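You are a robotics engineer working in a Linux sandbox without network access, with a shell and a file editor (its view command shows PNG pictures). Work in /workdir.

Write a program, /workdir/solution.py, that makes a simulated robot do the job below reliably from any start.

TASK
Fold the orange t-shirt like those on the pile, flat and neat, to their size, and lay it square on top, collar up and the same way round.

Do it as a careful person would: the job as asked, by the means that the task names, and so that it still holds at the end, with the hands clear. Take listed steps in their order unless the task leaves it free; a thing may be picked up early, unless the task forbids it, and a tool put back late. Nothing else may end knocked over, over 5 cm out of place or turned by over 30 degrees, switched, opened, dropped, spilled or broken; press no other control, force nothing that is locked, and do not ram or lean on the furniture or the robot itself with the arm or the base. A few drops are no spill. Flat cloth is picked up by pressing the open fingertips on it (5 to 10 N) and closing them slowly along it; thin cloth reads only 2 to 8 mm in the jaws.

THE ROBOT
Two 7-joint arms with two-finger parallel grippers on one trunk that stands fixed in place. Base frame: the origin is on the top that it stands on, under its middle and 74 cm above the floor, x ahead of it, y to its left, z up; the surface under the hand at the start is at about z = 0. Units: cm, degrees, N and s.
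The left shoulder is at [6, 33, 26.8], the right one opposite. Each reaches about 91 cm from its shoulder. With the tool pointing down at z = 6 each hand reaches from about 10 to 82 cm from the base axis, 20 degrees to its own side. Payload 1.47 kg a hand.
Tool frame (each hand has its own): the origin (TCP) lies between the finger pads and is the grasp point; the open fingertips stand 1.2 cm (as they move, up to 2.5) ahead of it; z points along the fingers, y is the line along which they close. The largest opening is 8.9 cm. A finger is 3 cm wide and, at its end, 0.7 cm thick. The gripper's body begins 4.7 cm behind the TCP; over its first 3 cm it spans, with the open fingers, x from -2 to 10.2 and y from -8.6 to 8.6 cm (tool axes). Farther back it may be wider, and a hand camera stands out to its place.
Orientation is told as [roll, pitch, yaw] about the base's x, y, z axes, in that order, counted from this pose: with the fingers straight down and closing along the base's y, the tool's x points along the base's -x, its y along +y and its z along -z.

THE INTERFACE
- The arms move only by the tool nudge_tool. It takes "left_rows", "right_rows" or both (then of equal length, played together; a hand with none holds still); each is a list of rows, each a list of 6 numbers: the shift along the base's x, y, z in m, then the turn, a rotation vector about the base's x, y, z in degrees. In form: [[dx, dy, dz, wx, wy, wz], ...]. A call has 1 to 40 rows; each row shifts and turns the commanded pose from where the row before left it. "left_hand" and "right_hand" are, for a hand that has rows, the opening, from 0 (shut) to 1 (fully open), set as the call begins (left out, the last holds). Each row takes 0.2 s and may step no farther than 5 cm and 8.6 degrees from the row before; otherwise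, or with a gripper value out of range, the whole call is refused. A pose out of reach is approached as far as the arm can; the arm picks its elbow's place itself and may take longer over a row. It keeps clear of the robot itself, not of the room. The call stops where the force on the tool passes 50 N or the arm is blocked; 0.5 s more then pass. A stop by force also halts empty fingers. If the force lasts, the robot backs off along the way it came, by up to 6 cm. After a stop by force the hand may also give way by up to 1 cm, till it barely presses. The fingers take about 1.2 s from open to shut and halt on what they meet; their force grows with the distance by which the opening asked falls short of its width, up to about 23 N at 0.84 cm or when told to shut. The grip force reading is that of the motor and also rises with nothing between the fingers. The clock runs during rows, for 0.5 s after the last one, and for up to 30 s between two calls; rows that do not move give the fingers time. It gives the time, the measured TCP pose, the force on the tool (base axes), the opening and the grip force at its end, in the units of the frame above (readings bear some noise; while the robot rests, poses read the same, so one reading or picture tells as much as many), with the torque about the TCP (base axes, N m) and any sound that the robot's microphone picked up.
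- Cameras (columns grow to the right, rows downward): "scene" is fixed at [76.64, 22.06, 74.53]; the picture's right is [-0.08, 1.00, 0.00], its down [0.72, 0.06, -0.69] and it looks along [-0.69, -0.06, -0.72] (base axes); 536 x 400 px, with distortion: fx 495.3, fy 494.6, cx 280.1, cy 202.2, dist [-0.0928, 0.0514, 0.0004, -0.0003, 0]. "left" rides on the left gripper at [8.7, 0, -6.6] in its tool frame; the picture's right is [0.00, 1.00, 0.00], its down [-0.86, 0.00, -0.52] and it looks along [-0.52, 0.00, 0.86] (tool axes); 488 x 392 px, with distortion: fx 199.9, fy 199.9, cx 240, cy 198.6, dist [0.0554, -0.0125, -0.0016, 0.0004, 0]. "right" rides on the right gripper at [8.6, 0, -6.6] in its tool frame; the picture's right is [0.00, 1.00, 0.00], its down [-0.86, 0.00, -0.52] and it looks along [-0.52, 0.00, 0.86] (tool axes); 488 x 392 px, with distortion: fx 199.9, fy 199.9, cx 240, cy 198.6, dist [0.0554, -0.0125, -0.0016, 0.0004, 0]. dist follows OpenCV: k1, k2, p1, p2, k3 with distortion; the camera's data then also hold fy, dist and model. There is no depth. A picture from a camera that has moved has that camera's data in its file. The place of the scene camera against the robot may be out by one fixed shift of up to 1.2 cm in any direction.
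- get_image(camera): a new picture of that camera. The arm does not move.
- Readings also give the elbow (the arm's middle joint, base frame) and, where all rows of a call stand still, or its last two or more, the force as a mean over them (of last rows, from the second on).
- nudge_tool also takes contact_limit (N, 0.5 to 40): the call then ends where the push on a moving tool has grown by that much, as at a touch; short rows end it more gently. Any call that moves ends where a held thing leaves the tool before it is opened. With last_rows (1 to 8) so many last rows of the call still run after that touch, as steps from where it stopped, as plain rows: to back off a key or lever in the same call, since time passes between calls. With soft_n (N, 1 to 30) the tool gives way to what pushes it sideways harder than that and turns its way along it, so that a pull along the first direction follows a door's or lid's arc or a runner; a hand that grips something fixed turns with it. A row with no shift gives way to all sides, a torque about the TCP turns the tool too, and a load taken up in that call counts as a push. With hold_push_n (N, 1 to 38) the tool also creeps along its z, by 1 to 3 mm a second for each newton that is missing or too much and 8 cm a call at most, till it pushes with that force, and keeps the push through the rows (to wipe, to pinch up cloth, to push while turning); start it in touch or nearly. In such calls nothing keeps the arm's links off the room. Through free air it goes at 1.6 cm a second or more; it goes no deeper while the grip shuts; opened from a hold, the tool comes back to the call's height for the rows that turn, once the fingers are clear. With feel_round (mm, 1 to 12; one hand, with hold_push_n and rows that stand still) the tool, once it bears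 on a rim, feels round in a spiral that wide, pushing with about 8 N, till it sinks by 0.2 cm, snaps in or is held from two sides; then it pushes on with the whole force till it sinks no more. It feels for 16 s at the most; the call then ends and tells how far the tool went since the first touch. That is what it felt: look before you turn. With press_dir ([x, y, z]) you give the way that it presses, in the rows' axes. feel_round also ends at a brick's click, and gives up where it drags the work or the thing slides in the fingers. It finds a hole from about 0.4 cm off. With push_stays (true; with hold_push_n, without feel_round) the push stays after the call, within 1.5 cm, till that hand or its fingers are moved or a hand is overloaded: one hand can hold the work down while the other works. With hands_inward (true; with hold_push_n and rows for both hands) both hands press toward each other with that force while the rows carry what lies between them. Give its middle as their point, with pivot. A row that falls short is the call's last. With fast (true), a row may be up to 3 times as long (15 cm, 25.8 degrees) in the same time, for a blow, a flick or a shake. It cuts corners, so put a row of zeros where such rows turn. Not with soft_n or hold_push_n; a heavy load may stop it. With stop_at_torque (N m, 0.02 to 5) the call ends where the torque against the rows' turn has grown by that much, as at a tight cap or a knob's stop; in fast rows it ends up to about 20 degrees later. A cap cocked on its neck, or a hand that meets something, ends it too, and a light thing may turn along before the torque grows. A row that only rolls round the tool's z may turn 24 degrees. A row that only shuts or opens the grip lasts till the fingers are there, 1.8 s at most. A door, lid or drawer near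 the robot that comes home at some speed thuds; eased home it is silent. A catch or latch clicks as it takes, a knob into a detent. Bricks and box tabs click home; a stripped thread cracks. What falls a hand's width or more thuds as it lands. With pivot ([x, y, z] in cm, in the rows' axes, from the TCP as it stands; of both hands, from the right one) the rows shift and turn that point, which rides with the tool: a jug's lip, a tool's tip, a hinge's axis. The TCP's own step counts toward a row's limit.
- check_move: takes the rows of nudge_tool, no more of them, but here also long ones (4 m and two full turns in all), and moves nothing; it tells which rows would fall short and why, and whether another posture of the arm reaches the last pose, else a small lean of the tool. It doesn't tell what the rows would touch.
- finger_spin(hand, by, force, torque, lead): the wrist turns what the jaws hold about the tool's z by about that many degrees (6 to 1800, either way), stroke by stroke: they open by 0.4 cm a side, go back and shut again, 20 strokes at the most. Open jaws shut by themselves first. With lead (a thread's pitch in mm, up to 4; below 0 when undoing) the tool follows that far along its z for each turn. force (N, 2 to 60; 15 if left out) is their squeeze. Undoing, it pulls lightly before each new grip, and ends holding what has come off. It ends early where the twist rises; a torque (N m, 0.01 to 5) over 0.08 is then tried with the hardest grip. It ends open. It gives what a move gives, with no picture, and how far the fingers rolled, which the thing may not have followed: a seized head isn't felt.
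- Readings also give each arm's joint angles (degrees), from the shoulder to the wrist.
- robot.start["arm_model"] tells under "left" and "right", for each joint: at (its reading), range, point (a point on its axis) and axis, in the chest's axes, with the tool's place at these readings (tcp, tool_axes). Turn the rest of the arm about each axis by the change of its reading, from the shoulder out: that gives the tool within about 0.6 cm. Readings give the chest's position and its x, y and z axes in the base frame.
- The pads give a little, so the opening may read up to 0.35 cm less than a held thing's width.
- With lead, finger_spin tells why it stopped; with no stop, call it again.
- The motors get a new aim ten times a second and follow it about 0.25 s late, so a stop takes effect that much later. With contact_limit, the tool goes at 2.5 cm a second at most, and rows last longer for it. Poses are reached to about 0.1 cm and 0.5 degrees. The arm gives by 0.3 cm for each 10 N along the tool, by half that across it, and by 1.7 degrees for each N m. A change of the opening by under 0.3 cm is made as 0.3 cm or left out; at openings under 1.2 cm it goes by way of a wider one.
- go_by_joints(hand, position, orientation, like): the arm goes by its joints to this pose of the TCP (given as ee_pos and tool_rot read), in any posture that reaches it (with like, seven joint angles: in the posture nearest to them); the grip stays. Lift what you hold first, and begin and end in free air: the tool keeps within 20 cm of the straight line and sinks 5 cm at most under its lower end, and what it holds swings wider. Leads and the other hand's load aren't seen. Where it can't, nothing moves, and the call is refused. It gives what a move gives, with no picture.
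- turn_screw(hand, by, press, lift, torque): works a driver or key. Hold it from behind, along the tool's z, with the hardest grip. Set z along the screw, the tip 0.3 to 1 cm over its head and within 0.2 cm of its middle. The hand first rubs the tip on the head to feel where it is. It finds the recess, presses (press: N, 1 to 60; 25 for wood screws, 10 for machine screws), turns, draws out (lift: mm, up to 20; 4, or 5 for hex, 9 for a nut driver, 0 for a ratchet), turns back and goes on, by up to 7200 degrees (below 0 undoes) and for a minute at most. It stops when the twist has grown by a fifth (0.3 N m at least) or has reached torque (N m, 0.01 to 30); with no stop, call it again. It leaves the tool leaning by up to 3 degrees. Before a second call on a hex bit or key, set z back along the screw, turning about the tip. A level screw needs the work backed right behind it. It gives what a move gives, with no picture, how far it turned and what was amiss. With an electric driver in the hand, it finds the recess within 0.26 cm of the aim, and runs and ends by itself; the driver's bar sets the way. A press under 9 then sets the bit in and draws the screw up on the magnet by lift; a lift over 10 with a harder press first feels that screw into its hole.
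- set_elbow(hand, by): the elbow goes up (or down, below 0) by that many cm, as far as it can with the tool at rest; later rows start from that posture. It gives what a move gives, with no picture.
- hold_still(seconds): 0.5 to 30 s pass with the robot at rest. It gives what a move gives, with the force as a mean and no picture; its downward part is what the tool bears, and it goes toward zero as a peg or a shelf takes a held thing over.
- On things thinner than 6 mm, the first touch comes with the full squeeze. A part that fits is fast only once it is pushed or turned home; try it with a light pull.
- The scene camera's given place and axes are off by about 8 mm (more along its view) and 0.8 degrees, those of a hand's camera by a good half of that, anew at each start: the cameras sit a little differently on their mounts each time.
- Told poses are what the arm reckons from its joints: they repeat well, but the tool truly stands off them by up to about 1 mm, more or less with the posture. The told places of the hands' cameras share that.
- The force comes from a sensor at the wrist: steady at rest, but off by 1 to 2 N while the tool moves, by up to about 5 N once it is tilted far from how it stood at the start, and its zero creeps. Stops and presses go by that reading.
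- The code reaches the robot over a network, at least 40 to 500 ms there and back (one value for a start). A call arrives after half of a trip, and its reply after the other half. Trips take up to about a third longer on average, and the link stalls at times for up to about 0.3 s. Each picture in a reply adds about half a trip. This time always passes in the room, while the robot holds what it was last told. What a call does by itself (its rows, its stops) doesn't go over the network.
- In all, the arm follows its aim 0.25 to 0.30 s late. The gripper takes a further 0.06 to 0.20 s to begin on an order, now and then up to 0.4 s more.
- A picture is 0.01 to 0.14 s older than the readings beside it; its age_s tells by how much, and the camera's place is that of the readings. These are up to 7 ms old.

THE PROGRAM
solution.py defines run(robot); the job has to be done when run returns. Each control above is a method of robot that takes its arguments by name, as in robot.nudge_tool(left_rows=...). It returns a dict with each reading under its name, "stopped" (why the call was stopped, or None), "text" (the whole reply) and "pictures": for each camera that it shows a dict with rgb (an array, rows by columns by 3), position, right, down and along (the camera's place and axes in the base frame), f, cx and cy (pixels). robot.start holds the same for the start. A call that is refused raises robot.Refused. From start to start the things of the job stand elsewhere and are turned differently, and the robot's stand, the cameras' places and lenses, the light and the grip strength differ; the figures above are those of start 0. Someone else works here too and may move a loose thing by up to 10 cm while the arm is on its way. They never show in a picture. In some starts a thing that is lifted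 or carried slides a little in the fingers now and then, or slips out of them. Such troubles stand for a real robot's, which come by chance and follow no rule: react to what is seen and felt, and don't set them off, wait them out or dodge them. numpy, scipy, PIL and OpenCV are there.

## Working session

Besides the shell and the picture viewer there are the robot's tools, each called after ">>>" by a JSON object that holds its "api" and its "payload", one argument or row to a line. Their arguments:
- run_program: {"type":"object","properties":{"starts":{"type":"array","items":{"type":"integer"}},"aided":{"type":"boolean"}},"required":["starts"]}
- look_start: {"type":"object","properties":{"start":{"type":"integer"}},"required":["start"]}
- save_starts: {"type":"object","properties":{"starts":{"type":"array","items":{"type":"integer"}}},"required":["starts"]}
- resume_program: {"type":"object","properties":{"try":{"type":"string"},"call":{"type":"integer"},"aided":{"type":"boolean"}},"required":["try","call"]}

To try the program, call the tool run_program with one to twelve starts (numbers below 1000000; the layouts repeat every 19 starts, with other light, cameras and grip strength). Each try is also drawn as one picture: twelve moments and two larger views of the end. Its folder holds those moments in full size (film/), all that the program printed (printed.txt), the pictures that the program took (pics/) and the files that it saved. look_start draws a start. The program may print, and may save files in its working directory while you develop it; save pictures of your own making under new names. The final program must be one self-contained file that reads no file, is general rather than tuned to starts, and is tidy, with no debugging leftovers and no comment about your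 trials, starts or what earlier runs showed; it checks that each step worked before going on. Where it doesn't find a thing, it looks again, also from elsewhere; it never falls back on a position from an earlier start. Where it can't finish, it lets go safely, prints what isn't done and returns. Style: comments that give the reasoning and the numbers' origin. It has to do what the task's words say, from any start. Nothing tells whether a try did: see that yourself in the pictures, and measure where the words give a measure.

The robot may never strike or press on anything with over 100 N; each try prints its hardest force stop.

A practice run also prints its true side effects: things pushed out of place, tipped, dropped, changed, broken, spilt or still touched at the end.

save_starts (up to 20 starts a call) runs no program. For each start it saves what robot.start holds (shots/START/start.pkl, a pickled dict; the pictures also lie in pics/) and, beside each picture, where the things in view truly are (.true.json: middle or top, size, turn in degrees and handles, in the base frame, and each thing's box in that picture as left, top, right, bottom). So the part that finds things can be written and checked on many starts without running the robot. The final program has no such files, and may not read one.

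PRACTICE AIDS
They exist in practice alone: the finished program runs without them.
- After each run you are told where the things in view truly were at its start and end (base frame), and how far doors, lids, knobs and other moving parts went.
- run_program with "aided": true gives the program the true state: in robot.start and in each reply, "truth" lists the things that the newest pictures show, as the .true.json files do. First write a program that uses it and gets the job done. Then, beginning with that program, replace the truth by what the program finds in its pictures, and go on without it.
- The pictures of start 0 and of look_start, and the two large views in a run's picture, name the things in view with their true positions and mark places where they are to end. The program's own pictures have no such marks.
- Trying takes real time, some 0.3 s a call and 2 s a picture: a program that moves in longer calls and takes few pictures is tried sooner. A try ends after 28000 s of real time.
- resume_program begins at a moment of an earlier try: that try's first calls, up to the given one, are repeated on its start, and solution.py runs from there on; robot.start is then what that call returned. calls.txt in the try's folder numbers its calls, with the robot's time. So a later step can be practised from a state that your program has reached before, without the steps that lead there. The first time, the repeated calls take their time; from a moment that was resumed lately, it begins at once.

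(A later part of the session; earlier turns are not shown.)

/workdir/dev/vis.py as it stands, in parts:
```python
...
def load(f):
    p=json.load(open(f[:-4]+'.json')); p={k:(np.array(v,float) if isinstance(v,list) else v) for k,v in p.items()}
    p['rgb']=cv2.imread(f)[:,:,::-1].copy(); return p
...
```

```bash
cd /workdir && cat src/d_job.py src/z_dbg.py dev/s5.py tmp/r.py
```

```text
# ---------------------------------------------------------------- the job

def arc(start, end, height, lean=(0.0, 0.0), count=14):
    """Poses on half an ellipse from start to end, leaning by `lean` more at its top."""
    way = []
    for t in np.linspace(0, 1, count + 1)[1:]:
        p = start + (end - start) * t
        p[:2] = start[:2] + (end[:2] - start[:2]) * (1 - np.cos(np.pi * t)) / 2
        p[2] += height * np.sin(np.pi * t)
        p[4:] += np.asarray(lean) * np.sin(np.pi * t)
        way.append(p)
    return way


BACK_TO_BACK = {"left": -270, "right": -90}


def right_yaw(wanted, xy):
    """The yaw nearest to the wanted one that keeps the right wrist 17 degrees off its stop."""
    return min(wanted, heading(xy - SHOULDER["right"]) - 22)


def corner_pose(hand, frame, uv, z, toe=0.0, lean=0.0, apart=9):
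    if V.get('same'):
        return pose(frame.at(*uv), z, frame.angle - 270, lean * frame.u - np.sign(uv[1]) * apart * frame.v)
    xy, yaw = frame.at(*uv), frame.angle + BACK_TO_BACK[hand] + toe
    lean = lean * frame.u
    # The wrist is 20 cm up the tool.
    return pose(xy, z, right_yaw(yaw, xy - 20 * np.radians(lean)) if hand == "right" else yaw, lean)


def at_height(p, z):
    return np.r_[p[:2], z, p[3:]]


class Job:
    def __init__(self, robot):
        self.robot, self.arms = robot, Arms(robot)
        self.mounts = {hand: np.zeros(6) for hand in HANDS}
        self.shirt = self.pile = self.pile_top = None

    # ------------------------------------------------------------ looking

    def shoot(self, hand, tag=''):
        reply = self.robot.get_image(camera=hand)
        self.arms.n += 1; self.truth = reply.get('truth')  # DEV
        pickle.dump(dict(reply["pictures"][hand], hand=hand, mount=self.mounts.get(hand, np.zeros(6)), truth=self.truth, o=getattr(self, 'F0', Frame((45, 2), 135)).origin, u=getattr(self, 'F0', Frame((45, 2), 135)).u), open(f'p{self.arms.n:03d}_{tag or hand}.pkl', 'wb'))  # DEV
        note(f'[{self.arms.n}] pic {hand} {tag}')  # DEV
        return Shot(hand, reply["pictures"][hand], self.mounts)

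    def left_aside(self):
        """A way for the left hand up and out of the right camera's view."""
        return [self.arms.raised("left", 10), pose((52, 44), 20, np.clip(self.arms.at["left"][3], -225, -90))]

    def look(self, xy, z, height, yaw, tag=''):
        """The whole outline of the cloth around xy, seen by the right hand from above."""
        way = self.left_aside()
        if np.linalg.norm(self.arms.at["left"][:3] - way[-1][:3]) > 1:
            # Round the front of the left arm's foot, which its hand cannot pass closely.
            if self.arms.at["left"][0] < 25:
                way.insert(1, pose((34, 14), 12, way[-1][3]))
            self.arms.move({"left": way, "right": [self.arms.raised("right", 14)]}, FULL_OPEN)
        for turn in (yaw, yaw, -135, -45 if yaw < -135 else -225):
            # The picture reaches farther on the fingers' side, so the camera stands a little back.
            self.arms.move({"right": [view_pose(xy - 0.11 * height * unit(turn), height, turn)]}, FULL_OPEN)
            outline = self.shoot("right", tag).outline_near(xy, z)
            if outline is not None and outline.whole:
                return outline
            if outline is not None:
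                xy = outline.centre
        raise Trouble("the shirt is not to be seen as a whole")

    def look_at_shirt(self, tag=''):
        frame = self.shirt.frame
        outline = self.look(frame.at(self.shirt.length / 2, 0), 0.3, 44, frame.angle - 360, tag)
        s = self.shirt = Shirt(outline, frame.angle)
        note('SHIRT', tag, s.frame.origin, s.frame.angle, 'len', s.length, 'edges-', np.array([s.edge(-1, a, a + 3) for a in (1.5, 10, 18, 26, 32)]), 'edges+', np.array([s.edge(1, a, a + 3) for a in (1.5, 10, 18, 26, 32)]))  # DEV
        return self.shirt

    def survey(self):
        """Finds the shirt, and calibrates both cameras on its outline from several sides."""
        arms = self.arms
        outlines = [self.look(np.array([31.0, 15.0]), 0.3, 44, -215, 'first')]
        middle = outlines[0].centre
        # Views that differ in height and in place show a mount's turn, those that differ in
        # yaw show its shift. The left hand keeps in front of its foot, for its elbow's sake.
        views = [("right", (8, 8), 30, -135), ("right", (-2, -10), 34, -135), ("right", (2, -6), 30, -45),
                 ("left", (22, 20), 32, -90), ("left", (12, 0), 32, -90), ("left", (12, 6), 34, -150)]
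        for hand, offset, height, yaw in views:
            ways = {hand: [view_pose(middle + offset, height, yaw)]}
            if hand == "left":
                ways["right"] = [pose((40, -24), 24, -135)]
            arms.move(ways, FULL_OPEN)
            outlines.append(self.shoot(hand, 'cal').outline_near(middle, 0.3))
        outlines = [o for o in outlines if o is not None]
        mounts, agreement = fit_mounts(outlines)
        if agreement < 0.6 or len(outlines) < 6:
            raise Trouble("the views of the shirt do not agree")
        self.mounts.update(mounts)
        first = outlines[0]
        self.shirt = Shirt(Outline(first.shot, first.rays, first.seen, first.z))

    def measure_pile(self):
        """Finds the pile: its place, the way its collars point, its size and its height."""
        guess = np.array([62.0, 44.0]) if self.pile is None else self.pile.frame.origin
        height = self.pile_top or 5.0

        def view(xy, camera_height):
            self.arms.move({"left": [self.arms.raised("left", 14), view_pose(xy, camera_height, -90)]}, FULL_OPEN)
            shot = self.shoot("left", 'pile')
            found = [Outline(shot, rays, seen, height) for rays, seen in shot.blobs]
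            found = [o for o in found if 200 < o.area < 800 and o.white_print()[1] > 5
                     and np.linalg.norm(o.centre - self.shirt.outline.centre) > 20]
            return min(found, key=lambda o: np.linalg.norm(o.centre - guess), default=None)

        for offset in ((0, 0), (-6, 16), (-6, -16)):
            found = view(guess + offset, 38)
            if found is not None:
                break
        else:
            raise Trouble("the pile is not to be seen")
        # Two lines of sight to the middle of the print cross at the height of the top.
        views = [view(found.centre + offset, 32) for offset in ((-14, 1), (0, 1))]
        if any(o is None or not o.whole for o in views):
            raise Trouble("the pile is not to be seen as a whole")
        rows, sums = [], []
        for o in views:
            place = o.shot.camera()[0]
            slope = (o.white_print()[0] - place[:2]) / (o.z - place[2])
            rows += [[1, 0, -slope[0]], [0, 1, -slope[1]]]
            sums += list(place[:2] - slope * place[2])
        crossing = np.linalg.lstsq(np.array(rows), np.array(sums), rcond=None)[0]
        miss = np.abs(np.array(rows) @ crossing - sums).max()
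        if miss > 0.5 or not 1 < crossing[2] < 15:
            raise Trouble("the pile moved while it was measured")
        # A folded shirt is widest about 1 cm under its top. The print lies low on the chest, so
        # the collar is on the far side of the middle from it.
        above = Outline(views[1].shot, views[1].rays, views[1].seen, crossing[2] - 1)
        self.pile = Packet(above, heading(above.centre - crossing[:2]))
        self.pile_top = crossing[2]
        note('PILE', self.pile.frame.origin, self.pile.frame.angle - 90, 'size', self.pile.width, self.pile.length, 'top', crossing[2], 'miss', miss, 'print', self.pile.frame.local(crossing[:2]), [round(o.white_print()[1]) for o in views])  # DEV

    def pinch(self, grips, outline, opening, force, clear):
        """Pinches the cloth at the given poses; `clear` is a height just over the cloth."""
        hands = list(grips)
        self.arms.move({hand: [at_height(p, clear + 2)] for hand, p in grips.items()}, opening)
        for hand in hands:
            there = self.shoot(hand, 'hover').outline_near(grips[hand][:2], outline.z, 30)
            note('share', hand, there and there.share_on(outline, grips[hand][:2]))  # DEV
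            if there is None or there.share_on(outline, grips[hand][:2]) < 0.4:
                raise Trouble("the shirt no longer lies where it was seen")
        self.arms.move({hand: [at_height(p, clear)] for hand, p in grips.items()})
        # The press closes in at 1.6 cm a second or more, and a row takes 0.2 s.
        self.arms.stay(hands, 3 + int(np.ceil(2.4 * clear)), hold_push_n=force)
        self.arms.stay(hands, 2, 0.0, hold_push_n=force)
        self.arms.stay(hands, 1)
        note('PINCH', [self.arms.width(h) for h in hands])  # DEV
        # One ply, doubled, reads 0.15 cm; empty jaws read 0.
        if min(self.arms.width(hand) for hand in hands) < 0.09:
            raise Trouble("a pinch caught no cloth")

    def release(self, hands, onward):
        """Opens wide, so that the pinched ridge springs flat, and leaves on the way it points."""
        self.arms.stay(hands, 1, 5.0)
        ways = {}
        for hand in hands:
            p = self.arms.at[hand]
            ways[hand] = [p + np.r_[2 * onward, 0, 0, 0, 0], p + np.r_[3 * onward, 2, 0, 0, 0]]
        self.arms.move(ways, step=1.4)

    # ------------------------------------------------------------ folding

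    def fold_side(self, side, crease):
        """Lays one side, with its sleeve, over the back, along the line `crease` from the middle."""
        shirt, opening = self.shirt, 2.8
        frame, yaw = shirt.frame, shirt.frame.angle - 360
        tip, lower = shirt.cuff(side)
        along = (lower - tip) / np.linalg.norm(lower - tip)
        outward = side * np.array([along[1], -along[0]])
        toe = np.clip(np.degrees(np.arctan2(outward[0], side * outward[1])), -25, 25) * side
        # The jaws straddle the edge 2 cm from the corner, the outer one 0.4 cm off the cloth.
        inset = opening / 2 - 0.4
        spots = {"left": (tip + 2 * along - inset * outward, toe),
                 "right": (shirt.hem_corner(side) + [2, -side * inset], 0.0)}
        grips = {hand: pose(frame.at(*uv), 0, yaw + turn) for hand, (uv, turn) in spots.items()}
        note('SIDE', side, 'tip', tip, 'lower', lower, 'toe', toe, 'hem', shirt.hem_corner(side))  # DEV
        self.arms.move({"right": [at_height(grips["right"], 12)]}, opening)
        via = [pose(frame.at(16, 0), 12, yaw)] if side < 0 else []
        self.arms.move({"left": via + [at_height(grips["left"], 9)]}, opening)
        self.pinch(grips, shirt.outline, opening, 6, 0.8)
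        ways = {}
        for hand, ((u, v), turn) in spots.items():
            # The inner finger has drawn the whole shirt outward as it shut.
            line = side * (crease + V.get('drag' + hand[0], {'left': 1.9, 'right': 0.9}[hand]))
            end = pose(frame.at(u, 2 * line - v), 2.4, yaw - turn)
            # The left hand leans at the top of its arc, else its elbow backs toward the wall.
            height, lean = (0.62, 22 * frame.u) if hand == "left" else (0.75, (0, 0))
            ways[hand] = arc(self.arms.at[hand], end, height * abs(v - line), lean)
        self.arms.move(ways)
        self.release(HANDS, -side * frame.v)

    def take_corners(self, frame, spots, outline, opening, force, clear):
        """Pinches an edge that lies across frame.u at its two corners, and returns the toes.

        The hands stand back to back, since a camera would touch the other hand. The right wrist
        may not turn that far; the jaws then toe in toward the corner's diagonal.
        """
        toe = frame.angle - 90 - right_yaw(frame.angle - 90, frame.at(*spots["right"]))
        toes = {"left": toe * V.get('ltoe', 0), "right": -toe}
        grips = {hand: pose(frame.at(*spots[hand]), 0, frame.angle + BACK_TO_BACK[hand] + toes[hand])
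                 for hand in HANDS}
        if V.get('same'):
            for hand in HANDS:
                spots[hand][1] = np.sign(spots[hand][1]) * max(abs(spots[hand][1]), 7.3)
            grips = {hand: corner_pose(hand, frame, spots[hand], 0, apart=6) for hand in HANDS}
        self.arms.move({"right": [at_height(grips["right"], 14)]}, opening)
        self.arms.move({"left": [pose(frame.at(*spots["left"] + [0, 8]), 11, grips["left"][3])]}, opening)
        self.pinch(grips, outline, opening, force, clear)
        return toes

    def part_hands(self, frame):
        """Takes both hands up, apart and back from the left arm's foot."""
        ways = {}
        for hand, side in zip(HANDS, (1, -1)):
            p = self.arms.raised(hand, 9)
            ways[hand] = [p, pose(p[:2] - 8 * frame.u + 6 * side * frame.v, 13, p[3] - 20 * (p[3] > -45))]
        self.arms.move(ways)

    def fold_in_half(self, length):
        """Lays the hem on the shoulders, so that `length` is left from the fold to the collar."""
        shirt, opening = self.shirt, V.get('hw', 2.8)
        frame = shirt.frame
        spots = {hand: shirt.hem_corner(side) + [opening / 2 - 0.4, -V.get('hin', 1.8) * side]
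                 for hand, side in zip(HANDS, (1, -1))}
        note('HALF', spots['left'], spots['right'])  # DEV
        toes = self.take_corners(frame, spots, shirt.outline, opening, 6, 1.2)
        pull, lean = V.get('pull', 0), V.get('lean', 40)
        pulled = {hand: corner_pose(hand, frame, spots[hand] + [0, np.sign(spots[hand][1]) * V.get('spread', 0.4)], 1.5, toes[hand]) for hand in HANDS}
        self.arms.move({hand: [pulled[hand]] for hand in HANDS}, step=2)
        ways = {}
        for hand, (u, v) in spots.items():
            line = shirt.length - length - pull - V.get('hdrag', 1.9)
            end = corner_pose(hand, frame, (2 * line - (u - pull), v + np.sign(v) * V.get('spread', 0.4)), V.get('hz', 3.3), -toes[hand], lean)
            ways[hand] = arc(pulled[hand], end, V.get('hh', 0.75) * (line - u + pull), count=20)
        self.arms.move(ways)
        self.release(HANDS, frame.u * 0.5)
        self.part_hands(frame)
        return frame.at(shirt.length - pull - 1 - length / 2, 0)

    def look_at_packet(self, xy, angle, tag=''):
        p = Packet(self.look(xy, 0.8, 32, -135, tag), angle)
        note('PACKET', tag, p.frame.origin, p.frame.angle, 'size', p.width, p.length, 'fill', p.outline.area / p.width / p.length, 'print', p.frame.local(p.outline.white_print()[0]), p.outline.white_print()[1])  # DEV
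        return p

    def turn_over(self, packet):
        """Hangs the packet from the corners of its fold and lays it down on its other face."""
        frame, opening, length = packet.frame, 3.6, packet.length
        spots = {}
        for hand, side in zip(HANDS, (1, -1)):
            v = side * (packet.edge(side, 2 - length / 2, 6 - length / 2) - V.get('fin', 2.3))
            spots[hand] = np.array([packet.fold_at(v) + opening / 2 - 0.5, v])
        toes = self.take_corners(frame, spots, packet.outline, opening, 8, 2.6)
        middle = (spots["left"] + spots["right"]) / 2
        held = frame.moved(*middle)
        room = self.shirt.frame.local(self.pile.frame.origin)[1]
        goal = Frame(self.shirt.frame.at(23, min(room - 30, 14)), frame.angle - V.get('fturn', 0))
        apex = length + V.get('apex', -6)
        if V.get('apex', -6) > 0:
            stations = [(held, 3.5), (held.moved(-2, 0), 12), (held.moved(-5, 0), apex),
                        (goal.moved(-22, 0), apex), (goal.moved(-17, 0), length - 2),
                        (goal.moved(-9, 0), 12), (goal.moved(-3, 0), 5.5), (goal, 2.8)]
        else:
            stations = [(held, 3.5), (held.moved(-6, 0), 7), (goal.moved(-33, 0), min(11, apex - 2)), (goal.moved(-29, 0), apex - 1),
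                        (goal.moved(-22, 0), apex), (goal.moved(-15, 0), apex), (goal.moved(-9, 0), min(apex, 13)), (goal.moved(-3, 0), 6), (goal, 2.8)]
        ways = {hand: [corner_pose(hand, f, spots[hand] - middle, z, toes[hand] * (z < 5 and f is not goal)) for f, z in stations]
                for hand in HANDS}
        if V.get('film'):  # DEV
            for k in range(1, len(stations)): self.arms.move({hand: way[k - (k == 1):k + 1] for hand, way in ways.items()}, step=2.0); self.shoot('left', 'flip')  # DEV
        else: self.arms.move(ways, step=V.get('fstep', 2.0))
        self.release(HANDS, goal.u * 0.3)
        self.part_hands(goal)
        return goal.at(-length / 2, 0), goal.angle + 180

KEYS=[38.33,44.0,37.21,43.46,45.32,41.87,39.61,37.44,32.1,39.51,41.32,41.78,37.05,40.15,40.89,40.11,43.94,41.13,40.16]
def layout(robot): return int(np.argmin([abs(k-robot.start['left_ee_pos'][0]) for k in KEYS]))
def watch(j):
    j.arms.move({'right':[j.arms.raised('right',20),pose((58,8),30,-110,-60*unit(-110))]},8.9)
def drag(j,p):
    G=j.pile.frame; a=j.arms; T=j.pile_top; L=j.pile.length; F=p.frame; w=3.6
    h0=nearest_turn(F.angle-180,110); h1=nearest_turn(G.angle-180,-45)
    g=pose(F.at(p.fold_at(0)+w/2-0.5,0),0,h0-270)
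    watch(j); a.right_left_elbow()
    a.move({'left':[at_height(g,8)]},w)
    j.pinch({'left':g},p.outline,w,8,2.6)
    d,zt,zp,zc=V.get('d',12),V.get('zt',2.5),V.get('zp',9),T+V.get('zc',5)
    A0=g[:2]-d*unit(h0); b0=nearest_turn(heading(A0-G.origin),200); r0=np.linalg.norm(A0-G.origin); r1=V.get('r1',25)
    t=np.linspace(0,1,41)
    pts=G.origin+(r1+(r0-r1)*(1-t)**2)[:,None]*unit(b0+(G.angle-b0)*t).T
    hs=np.degrees(np.unwrap(np.radians(heading(np.gradient(pts,axis=0).T)))); hs+=nearest_turn(hs[0],h0)-hs[0]
    hs=hs+(h0-hs[0])*np.clip(1-3*t,0,1)
    way=[pose(A+d*unit(h),zt,h-270) for A,h in list(zip(pts,hs))[::4]]
    a.move({'left':way},step=2.5); j.shoot('right','way')
    way=[pose(pts[-1]+d*unit(h),zt+(zp-zt)*min(1,1.5*k),h-270) for k in np.linspace(0,1,7)[1:] for h in [hs[-1]+(h1-V.get('ov',0)-hs[-1])*k]]
    a.move({'left':way},step=2.0); j.shoot('right','edge'); j.shoot('left','edgeL')
    a.move({'left':[pose(G.at(u,0),z,h1-270) for u,z in [(L/2-2,zc),(0,zc)]]},step=1.6); j.shoot('right','mid')
    a.move({'left':[pose(G.at(u,0),z,h1-270) for u,z in [(-L/2+4,min(zc,T+4.5)),(-L/2+0.6,T+2.2)]]},step=1.6)
    j.F0=G; j.shoot('left','laidL')
    j.release(['left'],-G.u*0.3)
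    a.move({'left':[a.raised('left',16),view_pose(G.origin,34,-270)]},8.9)
    o=j.shoot('left','end').outline_near(G.origin,T+0.8); q=G.local(o.points)
    note('END u',q[:,0].min(),q[:,0].max(),'v',q[:,1].min(),q[:,1].max()); j.shoot('right','endR')
def run(robot):
    V.update(same=1,apex=-8,zc=7,zt=5)
    V.update({1:dict(),3:dict(zc=9),5:dict(zt=3),6:dict(zc=8,zp=11),7:dict(apex=-7,d=10),8:dict(apex=-9,zt=7),9:dict(d=14),12:dict(fstep=3.5),13:dict(),15:dict(apex=-9,zc=9,zp=12),
              16:dict(apex=-7,zt=3),18:dict(zc=6,zp=8)}.get(layout(robot),{}))
    j=Job(robot)
    try:
        j.survey(); j.F0=j.shirt.frame; j.measure_pile()
        W=j.pile.width+0.3
        for side in (1,-1):
            j.look_at_shirt('top%d'%(side<0)); j.fold_side(side,W/2)
        s=j.look_at_shirt('top2')
        p=j.look_at_packet(j.fold_in_half(20.5),s.frame.angle,'top3')
        p=j.look_at_packet(*j.turn_over(p),'top4')
        drag(j,p)
    except Trouble as e: print('STOP',e); note('STOP',e)
```

```bash
cd /workdir && cat dev/sum.sh dev/tp.py dev/mk.sh dev/tr.py dev/resume.py; ls runs/022_start1 runs/022_start1/film; python dev/tp.py tmp/a.png 4 -16,16,-16,16,7.5,0.11 $(for s in 1 3 5 6 7 9 12 13 15 16 18; do ls runs/022_start$s/*_end.pkl; done); grep -h "END\|PILE\|PACKET" runs/022_start{1,3,5,6,7,9,12,13,15,16,18}/log.txt
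```

```text
#!/bin/bash
# sum.sh RUNNO pattern
cd /workdir; for d in $(ls -d runs/$1_start* | sort -t t -k3 -n); do echo "== ${d#runs/} $(grep ^PINCH $d/log.txt | sed 's/PINCH//; s/, / /g' | tr -d '\n')"; grep -E "${2:-^(STOP|PACKET|END)}|reach|short|stopped" $d/log.txt | cut -c1-${3:-170}; done
import sys, glob, os, pickle; sys.path.insert(0,'/workdir/dev')
from vis import *
# tp.py out cols u0,u1,v0,v1,z,res files...
out=sys.argv[1]; cols=int(sys.argv[2]); ims=[]
for f in sys.argv[3:]:
    if ',' in f and not os.path.exists(f): box=None if f=='raw,' else [float(x) for x in f.split(',')]; continue
    p=pickle.load(open(f,'rb'))
    im=p['rgb'][:,:,::-1].copy() if box is None else ortho(p,p['o'],p['u'],box[0:2],box[2:4],z=box[4],res=box[5])
    cv2.putText(im,f.split('/')[-2][:12]+' '+os.path.basename(f)[1:-4],(20,26),0,0.45,(0,255,0),1); ims.append(im)
h=max(i.shape[0] for i in ims); w=max(i.shape[1] for i in ims)
ims=[cv2.copyMakeBorder(i,0,h-i.shape[0],0,w-i.shape[1],0) for i in ims]
while len(ims)%cols: ims.append(np.zeros_like(ims[0]))
cv2.imwrite(out,np.vstack([np.hstack(ims[i:i+cols]) for i in range(0,len(ims),cols)]))
#!/bin/bash
cd /workdir; cat src/a_head.py src/b_arms.py src/c_eyes.py src/d_job.py src/z_dbg.py "$@" > solution.py; python -m py_compile solution.py; date
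import sys,pickle,numpy as np
for f in sys.argv[1:]:
    p=pickle.load(open(f,'rb')); T=[t for t in (p['truth'] or []) if t['name']=='orange t-shirt']
    if not T: print(f,'none'); continue
    t=T[0]; u=p['u']; v=np.array([u[1],-u[0]]); L=lambda c:[round(float(x),1) for x in ((np.array(c[:2])-p['o'])@u,(np.array(c[:2])-p['o'])@v,c[2])]
    print(f[5:-4],'hem',*[L(c) for c in t['own_corners'][:2]],'cuff',*[L(c) for c in t['own_corners'][2:]],'neck',L(t['neck']),'top',t['top_z'],'open',t['lies_open'])
# resume.py RUNDIR : prints a dev snippet that restores the job's state from that run's log
import sys,re,ast
t=open(sys.argv[1]+'/log.txt').read()
m=ast.literal_eval(re.search(r'mounts (\[.*?\])',t).group(1))
p=re.findall(r'PILE (\[.*?\]) (\S+) size (\S+) (\S+) top (\S+)',t)[-1]
s=re.findall(r'SHIRT \S+ (\[.*?\]) (\S+) len (\S+)',t)
print(f'''
class NS: pass
def restore(j):
    j.mounts.update(left=np.array({m[:6]}),right=np.array({m[6:]}))
    j.pile=NS(); j.pile.frame=Frame({p[0]},{p[1]}+90); j.pile.width={p[2]}; j.pile.length={p[3]}; j.pile_top={p[4]}
    j.shirt=NS(); j.shirt.frame=Frame({s[-1][0]},{s[-1][1]}); j.shirt.length={s[-1][2]}; j.F0=Frame({s[0][0]},{s[0][1]})
    for h in HANDS:
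        q=j.robot.start[h+'_joint angles']; p=j.arms.at[h]
        p[3]=nearest_turn(p[3],heading(p[:2]-SHOULDER[h])-180+q[6]*(1 if h=='left' else -1))
''')
runs/022_start1:
calls.txt
film
film.png
log.txt
p003_first.pkl
p005_cal.pkl
p007_cal.pkl
p009_cal.pkl
p011_cal.pkl
p013_cal.pkl
p015_cal.pkl
p017_pile.pkl
p019_pile.pkl
p021_pile.pkl
p024_top0.pkl
p028_hover.pkl
p029_hover.pkl
p039_top1.pkl
p043_hover.pkl
p044_hover.pkl
p054_top2.pkl
p058_hover.pkl
p059_hover.pkl
p071_top3.pkl
p075_hover.pkl
p076_hover.pkl
p088_top4.pkl
p093_hover.pkl
p099_way.pkl
p101_edge.pkl
p102_edgeL.pkl
p104_mid.pkl
p106_laidL.pkl
p110_end.pkl
p111_endR.pkl
pics
printed.txt
solution.py

runs/022_start1/film:
00_0s.png
01_14s.png
02_34s.png
03_45s.png
04_60s.png
05_74s.png
06_96s.png
07_109s.png
08_123s.png
09_145s.png
10_174s.png
11_189s.png
PILE [66.89, 45.85] 19.72 size 17.17 18.98 top 6.12 miss 0.03 print [-2.21, -0.08] [37, 36]
PACKET top3 [23.83, 18.98] 144.15 size 17.52 19.95 fill 0.94 print [-0.25, 0.06] 0.0
PACKET top4 [43.21, 22.6] 324.08 size 18.51 20.76 fill 0.89 print [-1.87, 0.13] 31.479999542236328
END u -11.4 9.85 v -8.08 11.1
PILE [68.21, 40.97] 26.24 size 17.44 19.26 top 5.68 miss 0.06 print [-2.34, 0.05] [37, 38]
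PACKET top3 [27.71, 20.89] 137.52 size 18.01 19.79 fill 0.89 print [-0.34, 0.09] 0.0
PACKET top4 [44.81, 22.31] 322.04 size 18.97 21.47 fill 0.87 print [-1.15, -0.59] 33.91999816894531
END u -11.18 10.23 v -9.05 9.74
PILE [61.96, 43.53] 16.97 size 17.31 19.16 top 5.83 miss 0.13 print [-2.38, -0.05] [36, 38]
PACKET top3 [27.78, 25.38] 135.18 size 17.97 19.53 fill 0.92 print [-0.38, 0.07] 0.0
PACKET top4 [41.31, 21.4] 312.53 size 18.71 21.52 fill 0.88 print [-0.54, -0.15] 28.100000381469727
END u -11.31 10.06 v -8.97 9.68
PILE [63.57, 38.85] 14.45 size 17.19 18.99 top 6.38 miss 0.07 print [-2.26, -0.07] [38, 37]
PACKET top3 [23.05, 19.05] 140.33 size 18.12 19.88 fill 0.91 print [-0.43, 0.07] 0.0
PACKET top4 [40.65, 19.74] 324.15 size 18.35 21.42 fill 0.9 print [-1.42, -0.29] 30.6200008392334
END u -10.87 10.66 v -8.64 10.68
PILE [63.15, 44.59] 65.35 size 17.37 19.24 top 5.65 miss 0.02 print [-2.3, -0.02] [37, 36]
PACKET top3 [24.82, 21.03] 145.23 size 18.25 19.3 fill 0.93 print [-0.17, -0.07] 0.0
PACKET top4 [40.95, 23.64] 327.69 size 18.41 20.83 fill 0.91 print [-1.38, -0.18] 33.20000076293945
END u -11.51 9.86 v -8.96 10.68
PILE [64.88, 41.34] 57.28 size 17.2 19.01 top 5.91 miss 0.06 print [-2.22, -0.12] [38, 36]
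PACKET top3 [26.95, 18.39] 137.6 size 17.74 19.49 fill 0.91 print [-0.49, 0.08] 0.0
PACKET top4 [44.31, 18.29] 314.24 size 18.75 22.04 fill 0.86 print [-0.94, -0.13] 29.149999618530273
END u -12.14 10.25 v -8.21 10.81
PILE [65.13, 47.5] 55.53 size 17.37 19.2 top 6.02 miss 0.05 print [-2.25, -0.15] [37, 36]
PACKET top3 [27.11, 17.91] 135.93 size 18.23 19.44 fill 0.93 print [-0.25, 0.05] 0.0
PACKET top4 [45.99, 19.28] 316.09 size 17.71 20.66 fill 0.92 print [-1.37, -0.34] 32.119998931884766
END u -11.91 9.52 v -7.89 10.85
PILE [60.0, 35.18] 76.95 size 17.02 18.82 top 6.24 miss 0.1 print [-1.92, -0.21] [35, 33]
PACKET top3 [23.18, 18.7] 136.87 size 17.33 19.26 fill 0.94 print [-0.15, -0.06] 0.0
PACKET top4 [37.02, 15.51] 315.92 size 17.78 21.0 fill 0.9 print [-0.75, -0.27] 28.299999237060547
END u -11.21 10.8 v -8.06 10.99
PILE [62.38, 41.24] 76.48 size 17.16 18.96 top 6.17 miss 0.04 print [-2.02, -0.15] [35, 33]
PACKET top3 [23.64, 16.08] 139.52 size 17.67 19.44 fill 0.92 print [-0.19, 0.09] 0.0
PACKET top4 [41.48, 18.41] 317.08 size 18.05 20.92 fill 0.9 print [-0.75, -0.73] 27.81999969482422
END u -11.17 10.28 v -8.56 9.98
PILE [63.82, 44.5] 61.91 size 17.46 19.29 top 5.48 miss 0.03 print [-2.29, -0.09] [37, 37]
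PACKET top3 [29.62, 22.22] 129.63 size 18.13 19.76 fill 0.91 print [-0.28, 0.13] 0.0
PACKET top4 [45.5, 19.55] 311.12 size 18.63 21.02 fill 0.89 print [-1.38, -0.57] 33.4900016784668
END u -11.38 10.05 v -8.75 10.92
PILE [64.86, 46.82] 37.76 size 17.35 19.23 top 5.66 miss 0.12 print [-2.34, 0.06] [37, 38]
PACKET top3 [25.15, 19.58] 139.47 size 18.54 19.44 fill 0.9 print [-0.12, 0.25] 0.0
PACKET top4 [43.61, 22.94] 319.6 size 18.71 20.35 fill 0.87 print [-1.58, -0.58] 31.399999618530273
END u -11.36 9.32 v -8.65 10.01
```

View /workdir/tmp/a.png

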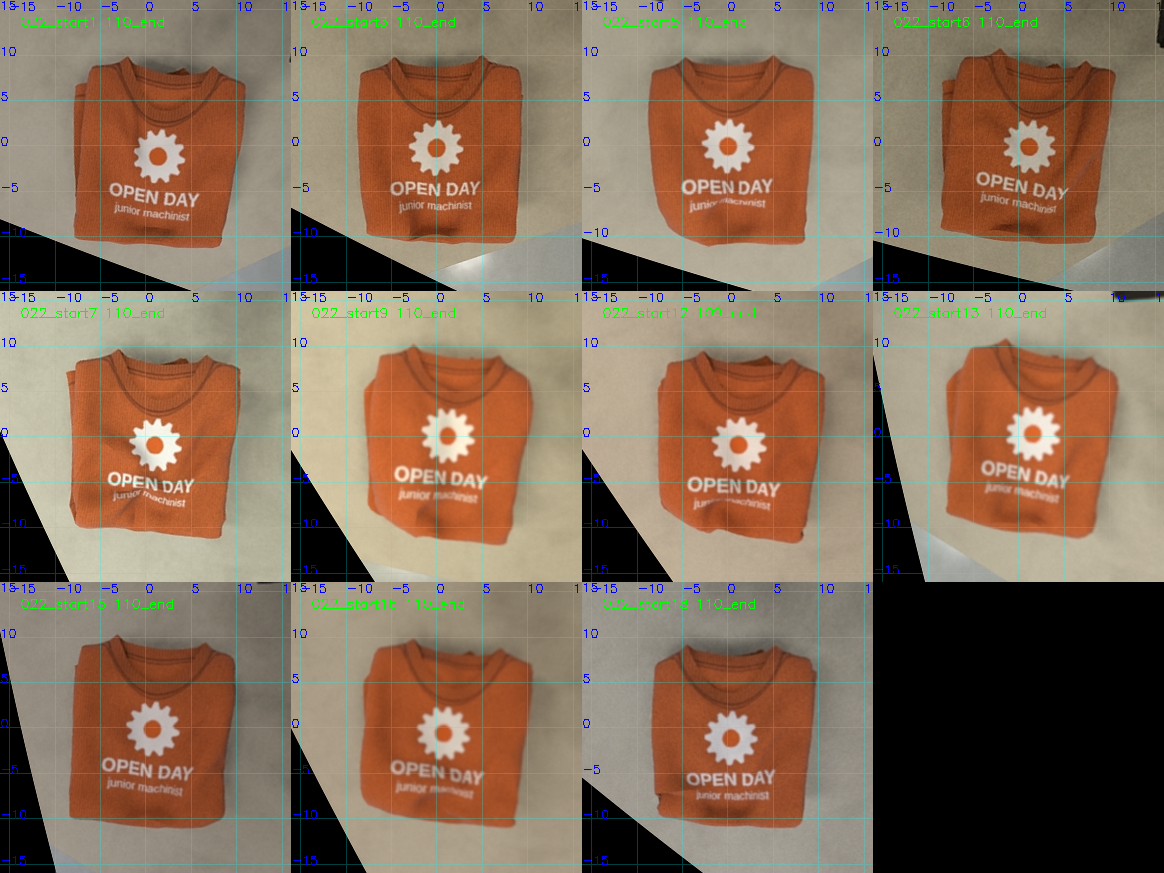

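```bash
cd /workdir && python dev/tp.py tmp/b.png 4 raw, $(for s in 3 13 6; do ls runs/022_start$s/*_way.pkl runs/022_start$s/*_edge.pkl runs/022_start$s/*_mid.pkl runs/022_start$s/*_endR.pkl; done); python - <<'E'
import pickle
p=pickle.load(open('/workdir/runs/022_start3/p110_end.pkl','rb'))
import json
for t in p['truth']: print(json.dumps(t)[:1500])
E
```

```text
{"name": "orange t-shirt", "centre": [69.3, 39.9, 7.3], "corners": [[72.2, 52.4, 8.1], [57.2, 44.5, 7.4], [66.2, 29.2, 6.9], [80.0, 35.6, 7.9]], "top_z": 9.4, "own_corners": [[62.5, 46.4, 6.9], [70.1, 48.6, 7.0], [66.1, 40.0, 6.8], [71.5, 43.5, 7.2]], "lies_open": 0.3, "neck": [64.4, 49.3, 6.3]}
{"name": "folded orange t-shirt", "centre": [68.2, 40.9, 5.1], "size": [18.0, 19.9, 2.0], "yaw": 26.0, "tilt": 0, "foot_top_z": [4.1, 6.1]}
{"name": "folded orange t-shirt", "centre": [68.3, 41.4, 3.0], "size": [18.0, 19.9, 2.0], "yaw": 27.0, "tilt": 0, "foot_top_z": [1.8, 4.3]}
{"name": "folded orange t-shirt", "centre": [68.1, 40.5, 1.0], "size": [18.0, 19.9, 2.0], "yaw": 25.0, "tilt": 0, "foot_top_z": [-0.2, 2.2]}
```

View /workdir/tmp/b.png

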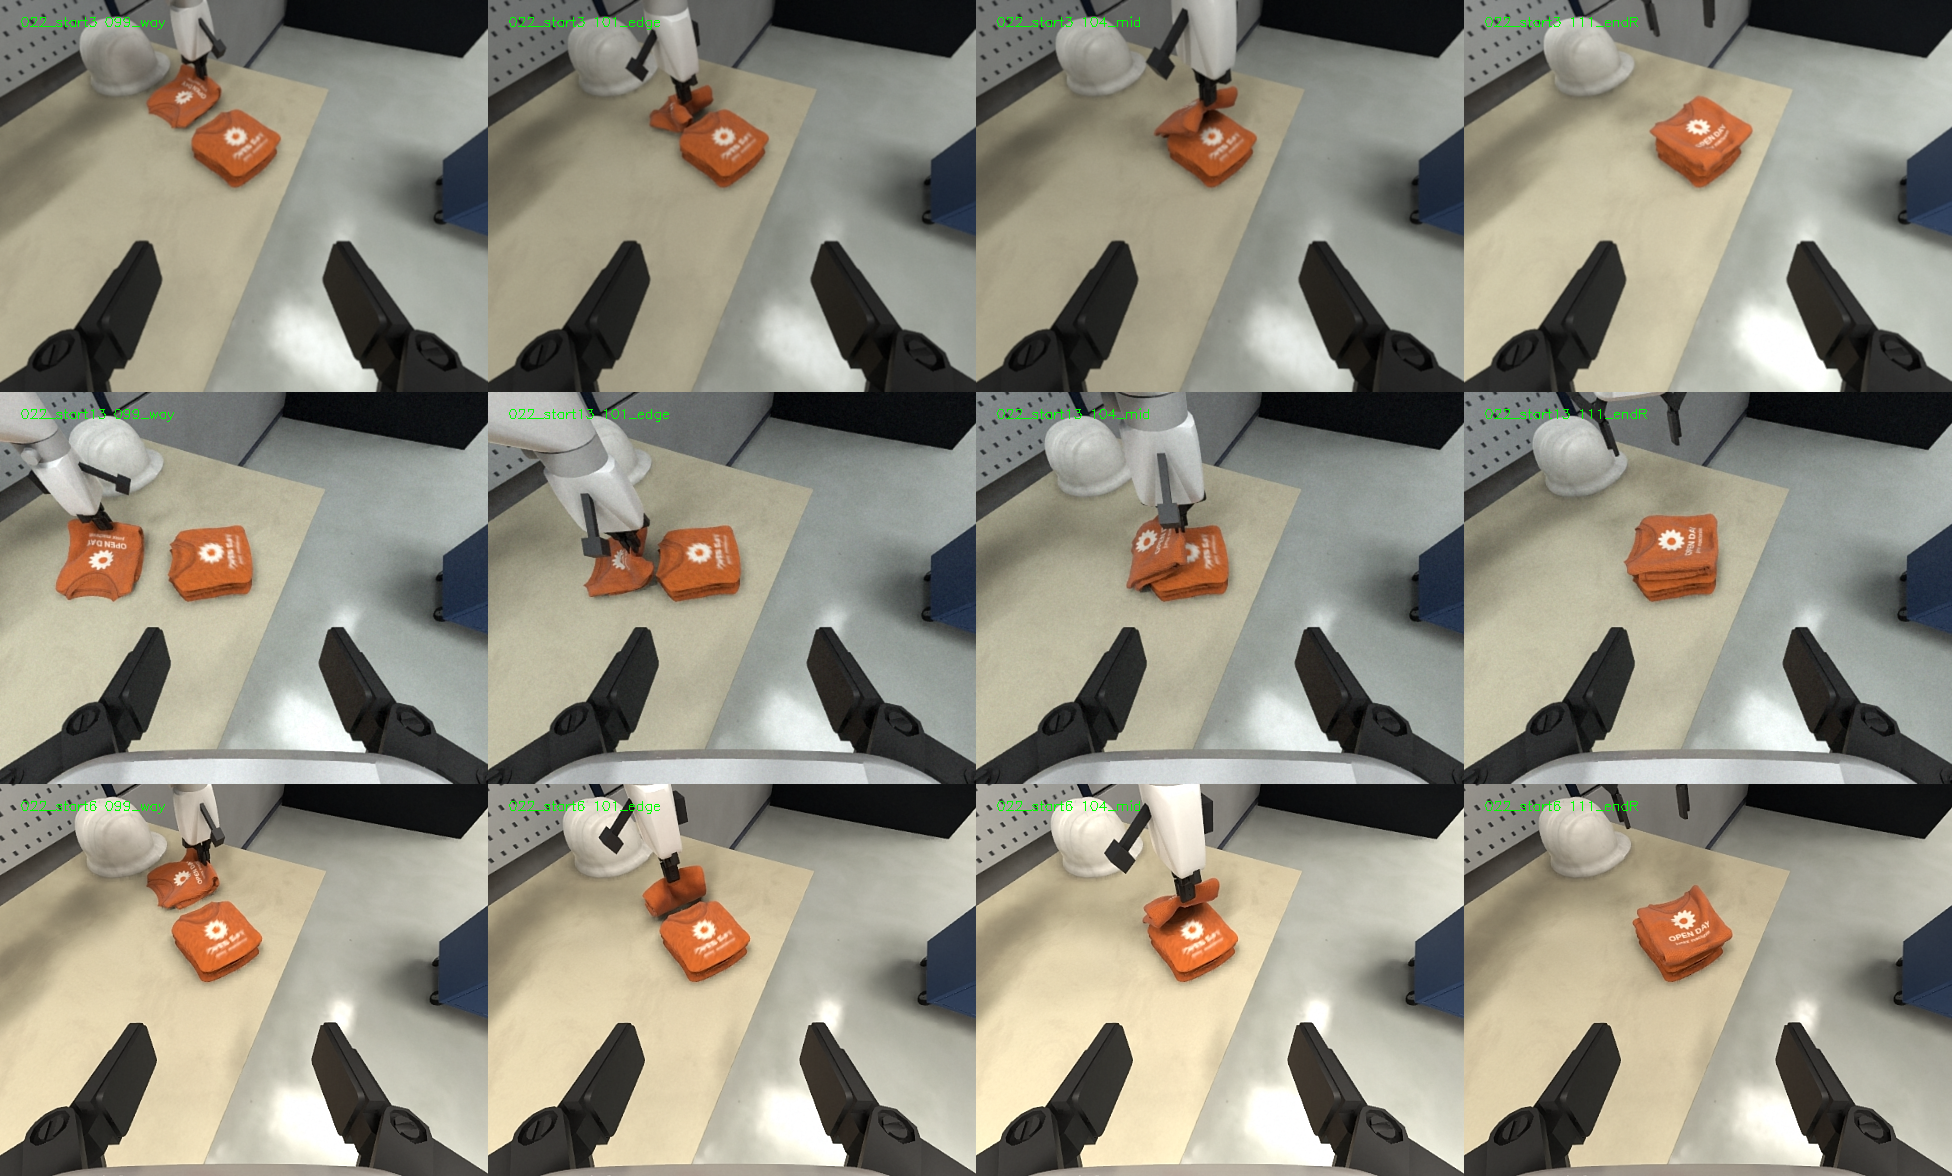

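View /workdir/runs/022_start3/film.png

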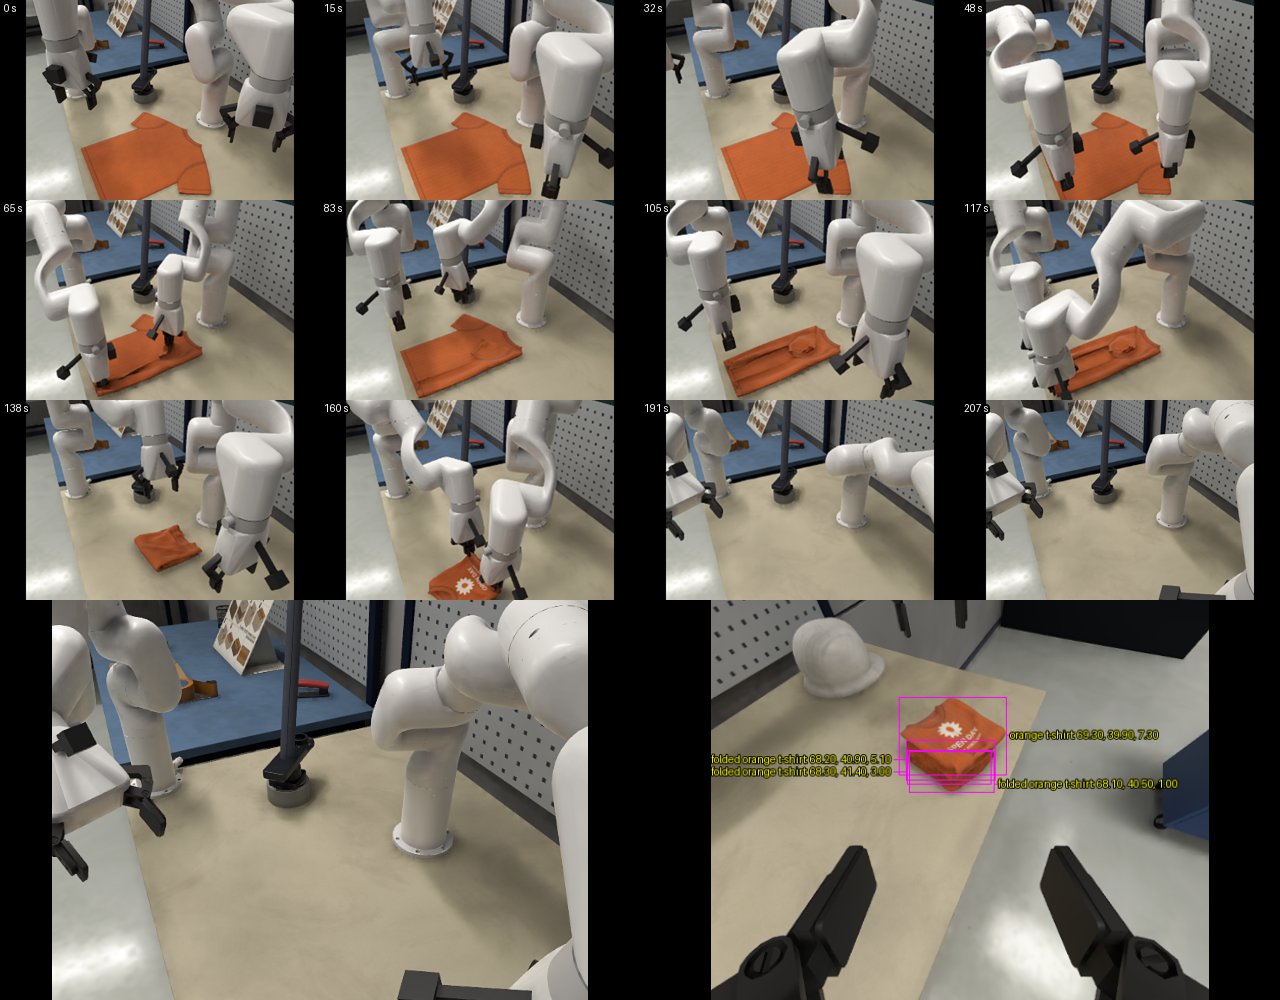

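```bash
cd /workdir && cat > dev/g.py <<'E'
# g.py RUNNO tags... : true places of the packet in the frame of the pile's top shirt
import sys,glob,pickle,numpy as np,re
def U(a): return np.array([np.cos(np.radians(a)),np.sin(np.radians(a))])
for d in sorted(glob.glob(f'/workdir/runs/{sys.argv[1]}_start*'),key=lambda s:int(s.split('start')[1])):
    m=re.findall(r'PILE (\[.*?\]) (\S+) ',open(d+'/log.txt').read())
    if not m: continue
    ang=float(m[-1][1])+90
    for tag in sys.argv[2:]:
        for f in sorted(glob.glob(f'{d}/p*_{tag}.pkl')):
            T=pickle.load(open(f,'rb'))['truth'] or []
            P=[t for t in T if t['name'].startswith('folded')]; S=[t for t in T if t['name']=='orange t-shirt']
            if not P or not S: continue
            P=max(P,key=lambda t:t['centre'][2]); t=S[0]
            a=P['yaw']+90; a=ang+(a-ang+45)%90-45; u,v=U(a),U(a-90); o=np.array(P['centre'][:2])
            L=lambda c:'(%5.1f %5.1f)'%((np.array(c[:2])-o)@u,(np.array(c[:2])-o)@v)
            C=sorted(t['corners'],key=lambda c:(-np.sign((np.array(c[:2])-np.array(t['centre'][:2]))@u),(np.array(c[:2])-o)@v))
            print(d.split('start')[1].rjust(4),tag.ljust(5),'a%4.0f'%a,'c',L(t['centre']),'neck',L(t['neck']),'hem',*[L(c) for c in t['own_corners'][:2]],'cor',*[L(c) for c in C],'top %.1f'%t['top_z'])
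E
python dev/g.py 022 edge; python dev/g.py 022 mid;  python dev/g.py 022 end
```

```text
   1 edge  a 110 c ( 16.8   1.2) neck ( 26.0   2.8) hem ( 23.9  -2.2) ( 24.3   6.7) cor ( 26.1  -5.8) ( 24.2  11.0) ( 11.5  -7.1) ( 11.6   8.2) top 10.6
   3 edge  a 116 c ( 17.1   1.3) neck ( 26.4  -0.5) hem ( 23.3  -3.5) ( 23.7   4.8) cor ( 21.9  -8.1) ( 27.2   8.1) (  9.3  -3.6) ( 12.4   8.6) top 10.3
   5 edge  a 107 c ( 17.0   1.4) neck ( 26.2  -1.2) hem ( 20.8  -3.4) ( 24.8   5.6) cor ( 21.4  -8.5) ( 27.8   7.3) (  8.8  -2.2) ( 12.7   7.7) top 10.7
   6 edge  a 104 c ( 15.9   1.1) neck ( 24.8   2.7) hem ( 22.2  -2.2) ( 21.8   7.5) cor ( 24.6  -5.8) ( 23.6  10.3) ( 10.9  -7.2) ( 10.4   7.5) top 12.8
   7 edge  a 155 c ( 18.3   0.2) neck ( 27.1  -1.0) hem ( 24.4  -6.0) ( 26.4   4.0) cor ( 24.8  -9.1) ( 27.9   7.5) ( 12.0  -7.0) ( 14.6   8.3) top 10.6
   9 edge  a 147 c ( 15.0   2.5) neck ( 25.3   3.7) hem ( 19.7  -0.9) ( 20.5   7.5) cor ( 23.2  -4.8) ( 25.8   8.9) (  7.5  -1.5) (  8.6   7.5) top 11.2
  12 edge  a 145 c ( 16.7   1.7) neck ( 25.9   1.2) hem ( 22.7  -3.0) ( 24.6   5.6) cor ( 22.2  -6.6) ( 27.7   6.1) (  8.6  -2.0) ( 11.2   8.0) top 10.8
  13 edge  a 167 c ( 16.8   2.2) neck ( 26.5   3.2) hem ( 22.7  -1.2) ( 23.0   7.1) cor ( 25.5  -5.5) ( 25.5  10.8) ( 11.0  -5.5) ( 11.5   8.4) top 11.4
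  15 edge  a 167 c ( 15.0   1.1) neck ( 23.6   2.1) hem ( 20.8  -1.6) ( 19.7   7.1) cor ( 23.1  -5.5) ( 23.0   9.8) ( 10.4  -7.3) ( 11.9   8.6) top 13.8
  16 edge  a 152 c ( 17.3   1.9) neck ( 26.8   1.0) hem ( 23.5  -3.2) ( 25.5   7.1) cor ( 23.1  -6.8) ( 27.1   8.7) (  9.4  -2.5) ( 12.1   8.3) top 10.4
  18 edge  a 128 c ( 16.9   1.1) neck ( 26.2  -0.1) hem ( 24.8  -1.8) ( 25.1   6.3) cor ( 24.8  -7.7) ( 26.2   8.5) ( 11.6  -6.6) ( 11.8   8.0) top 9.6
   1 mid   a 110 c (  6.1   1.0) neck ( 12.2   2.3) hem ( 12.1  -2.7) ( 12.4   5.8) cor ( 15.0  -5.2) ( 13.9  10.0) (  0.3  -7.6) ( -0.3   8.1) top 14.6
   3 mid   a 116 c (  6.0   0.6) neck ( 12.4   0.3) hem ( 12.0  -2.6) ( 11.5   5.0) cor ( 13.0  -8.1) ( 14.0   8.4) ( -1.2  -6.6) ( -1.1   8.0) top 16.0
   5 mid   a 107 c (  6.7   0.3) neck ( 13.6   0.1) hem ( 12.6  -4.1) ( 12.6   5.1) cor ( 14.8  -8.2) ( 14.5   8.8) ( -0.9  -6.2) (  0.6   7.7) top 14.4
   6 mid   a 104 c (  5.9   0.7) neck ( 12.6   2.9) hem ( 11.7  -3.2) ( 12.2   6.2) cor ( 14.6  -5.1) ( 14.2   9.5) ( -0.4  -7.4) ( -0.6   7.9) top 16.3
   7 mid   a 155 c (  6.2   0.7) neck ( 12.6   2.3) hem ( 12.2  -3.7) ( 12.2   5.3) cor ( 13.9  -6.8) ( 14.3   9.7) (  0.2  -7.4) ( -1.2   8.1) top 14.2
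   9 mid   a 147 c (  6.6   1.2) neck ( 13.1   1.5) hem ( 13.1  -2.4) ( 11.9   5.4) cor ( 16.5  -6.0) ( 13.3  10.0) ( -1.1  -5.1) ( -0.9   8.0) top 15.0
  12 mid   a 145 c (  6.5   0.9) neck ( 13.1   1.3) hem ( 13.6  -4.0) ( 12.4   4.8) cor ( 15.0  -6.8) ( 13.6   9.4) ( -1.1  -4.9) ( -0.6   8.1) top 14.8
  13 mid   a 167 c (  5.9   1.1) neck ( 12.9   3.2) hem ( 11.6  -1.8) ( 12.0   5.4) cor ( 14.2  -5.3) ( 11.8  10.6) ( -0.4  -6.8) ( -0.6   7.9) top 15.6
  15 mid   a 167 c (  5.6   0.6) neck ( 12.4   2.4) hem ( 11.8  -2.5) ( 11.5   5.3) cor ( 13.8  -6.2) ( 12.6  10.2) ( -0.6  -7.9) ( -0.2   7.5) top 16.9
  16 mid   a 152 c (  6.6   1.0) neck ( 13.4   2.5) hem ( 12.4  -1.5) ( 13.0   7.0) cor ( 14.9  -5.9) ( 14.3  10.1) ( -0.4  -6.3) ( -0.2   8.6) top 13.8
  18 mid   a 127 c (  6.4   0.7) neck ( 12.6   0.4) hem ( 12.3  -1.9) ( 12.9   4.7) cor ( 13.5  -8.0) ( 15.1   8.2) ( -0.2  -6.9) ( -0.6   7.9) top 13.1
   1 end   a 109 c ( -1.3   0.9) neck (  8.7   2.4) hem (  7.4  -2.8) (  7.9   6.1) cor (  7.2  -8.2) (  7.2  10.6) ( -9.2  -7.5) (-10.3   7.6) top 9.4
   3 end   a 116 c ( -1.4   0.6) neck (  9.2   0.3) hem (  7.4  -2.7) (  6.1   5.1) cor (  8.1  -8.3) (  8.6   8.6) ( -9.6  -6.9) ( -9.9   8.3) top 9.4
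   5 end   a 107 c ( -1.1   0.2) neck (  9.6  -0.2) hem (  6.9  -4.4) (  7.0   5.1) cor (  8.5  -8.8) (  8.7   8.4) ( -8.5  -7.0) ( -9.5   7.8) top 10.0
   6 end   a 104 c ( -1.4   0.7) neck (  8.7   2.8) hem (  7.0  -3.4) (  7.2   6.3) cor (  9.2  -5.6) (  7.2  10.4) ( -8.8  -7.7) (-10.3   8.1) top 9.9
   7 end   a 155 c ( -1.6   0.6) neck (  8.3   1.7) hem (  7.7  -4.4) (  7.3   5.3) cor (  7.1  -8.9) (  7.3  10.0) ( -9.4  -7.3) (-10.4   8.3) top 10.0
   9 end   a 147 c ( -1.3   1.2) neck (  9.6   2.3) hem (  6.3  -2.6) (  5.8   5.5) cor (  9.5  -6.3) (  7.3  10.7) ( -7.4  -6.1) (-11.0   7.8) top 10.4
  12 end   a 145 c ( -1.4   1.1) neck (  8.5   1.9) hem (  7.9  -3.8) (  7.1   5.6) cor (  8.3  -6.8) (  6.9  10.3) ( -7.9  -6.4) (-11.0   7.3) top 10.1
  13 end   a 167 c ( -1.6   1.3) neck (  8.9   3.5) hem (  7.0  -1.5) (  6.1   5.9) cor (  9.6  -5.2) (  7.0  11.0) ( -8.2  -7.2) (-11.1   7.0) top 9.9
  15 end   a 167 c ( -1.4   0.1) neck (  9.1   1.5) hem (  7.3  -3.3) (  6.5   4.7) cor (  9.0  -7.2) (  7.2   9.6) ( -9.4  -8.2) ( -9.1   7.5) top 9.8
  16 end   a 152 c ( -1.0   1.0) neck (  9.0   2.5) hem (  8.4  -1.6) (  7.7   7.2) cor (  9.4  -6.2) (  7.2  10.6) ( -7.9  -7.5) ( -9.5   8.7) top 9.8
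  18 end   a 127 c ( -1.5   0.9) neck (  8.5   0.7) hem (  7.7  -1.4) (  7.6   5.5) cor (  7.4  -8.0) (  6.8  10.5) ( -9.3  -7.0) (-10.1   8.2) top 9.4
```

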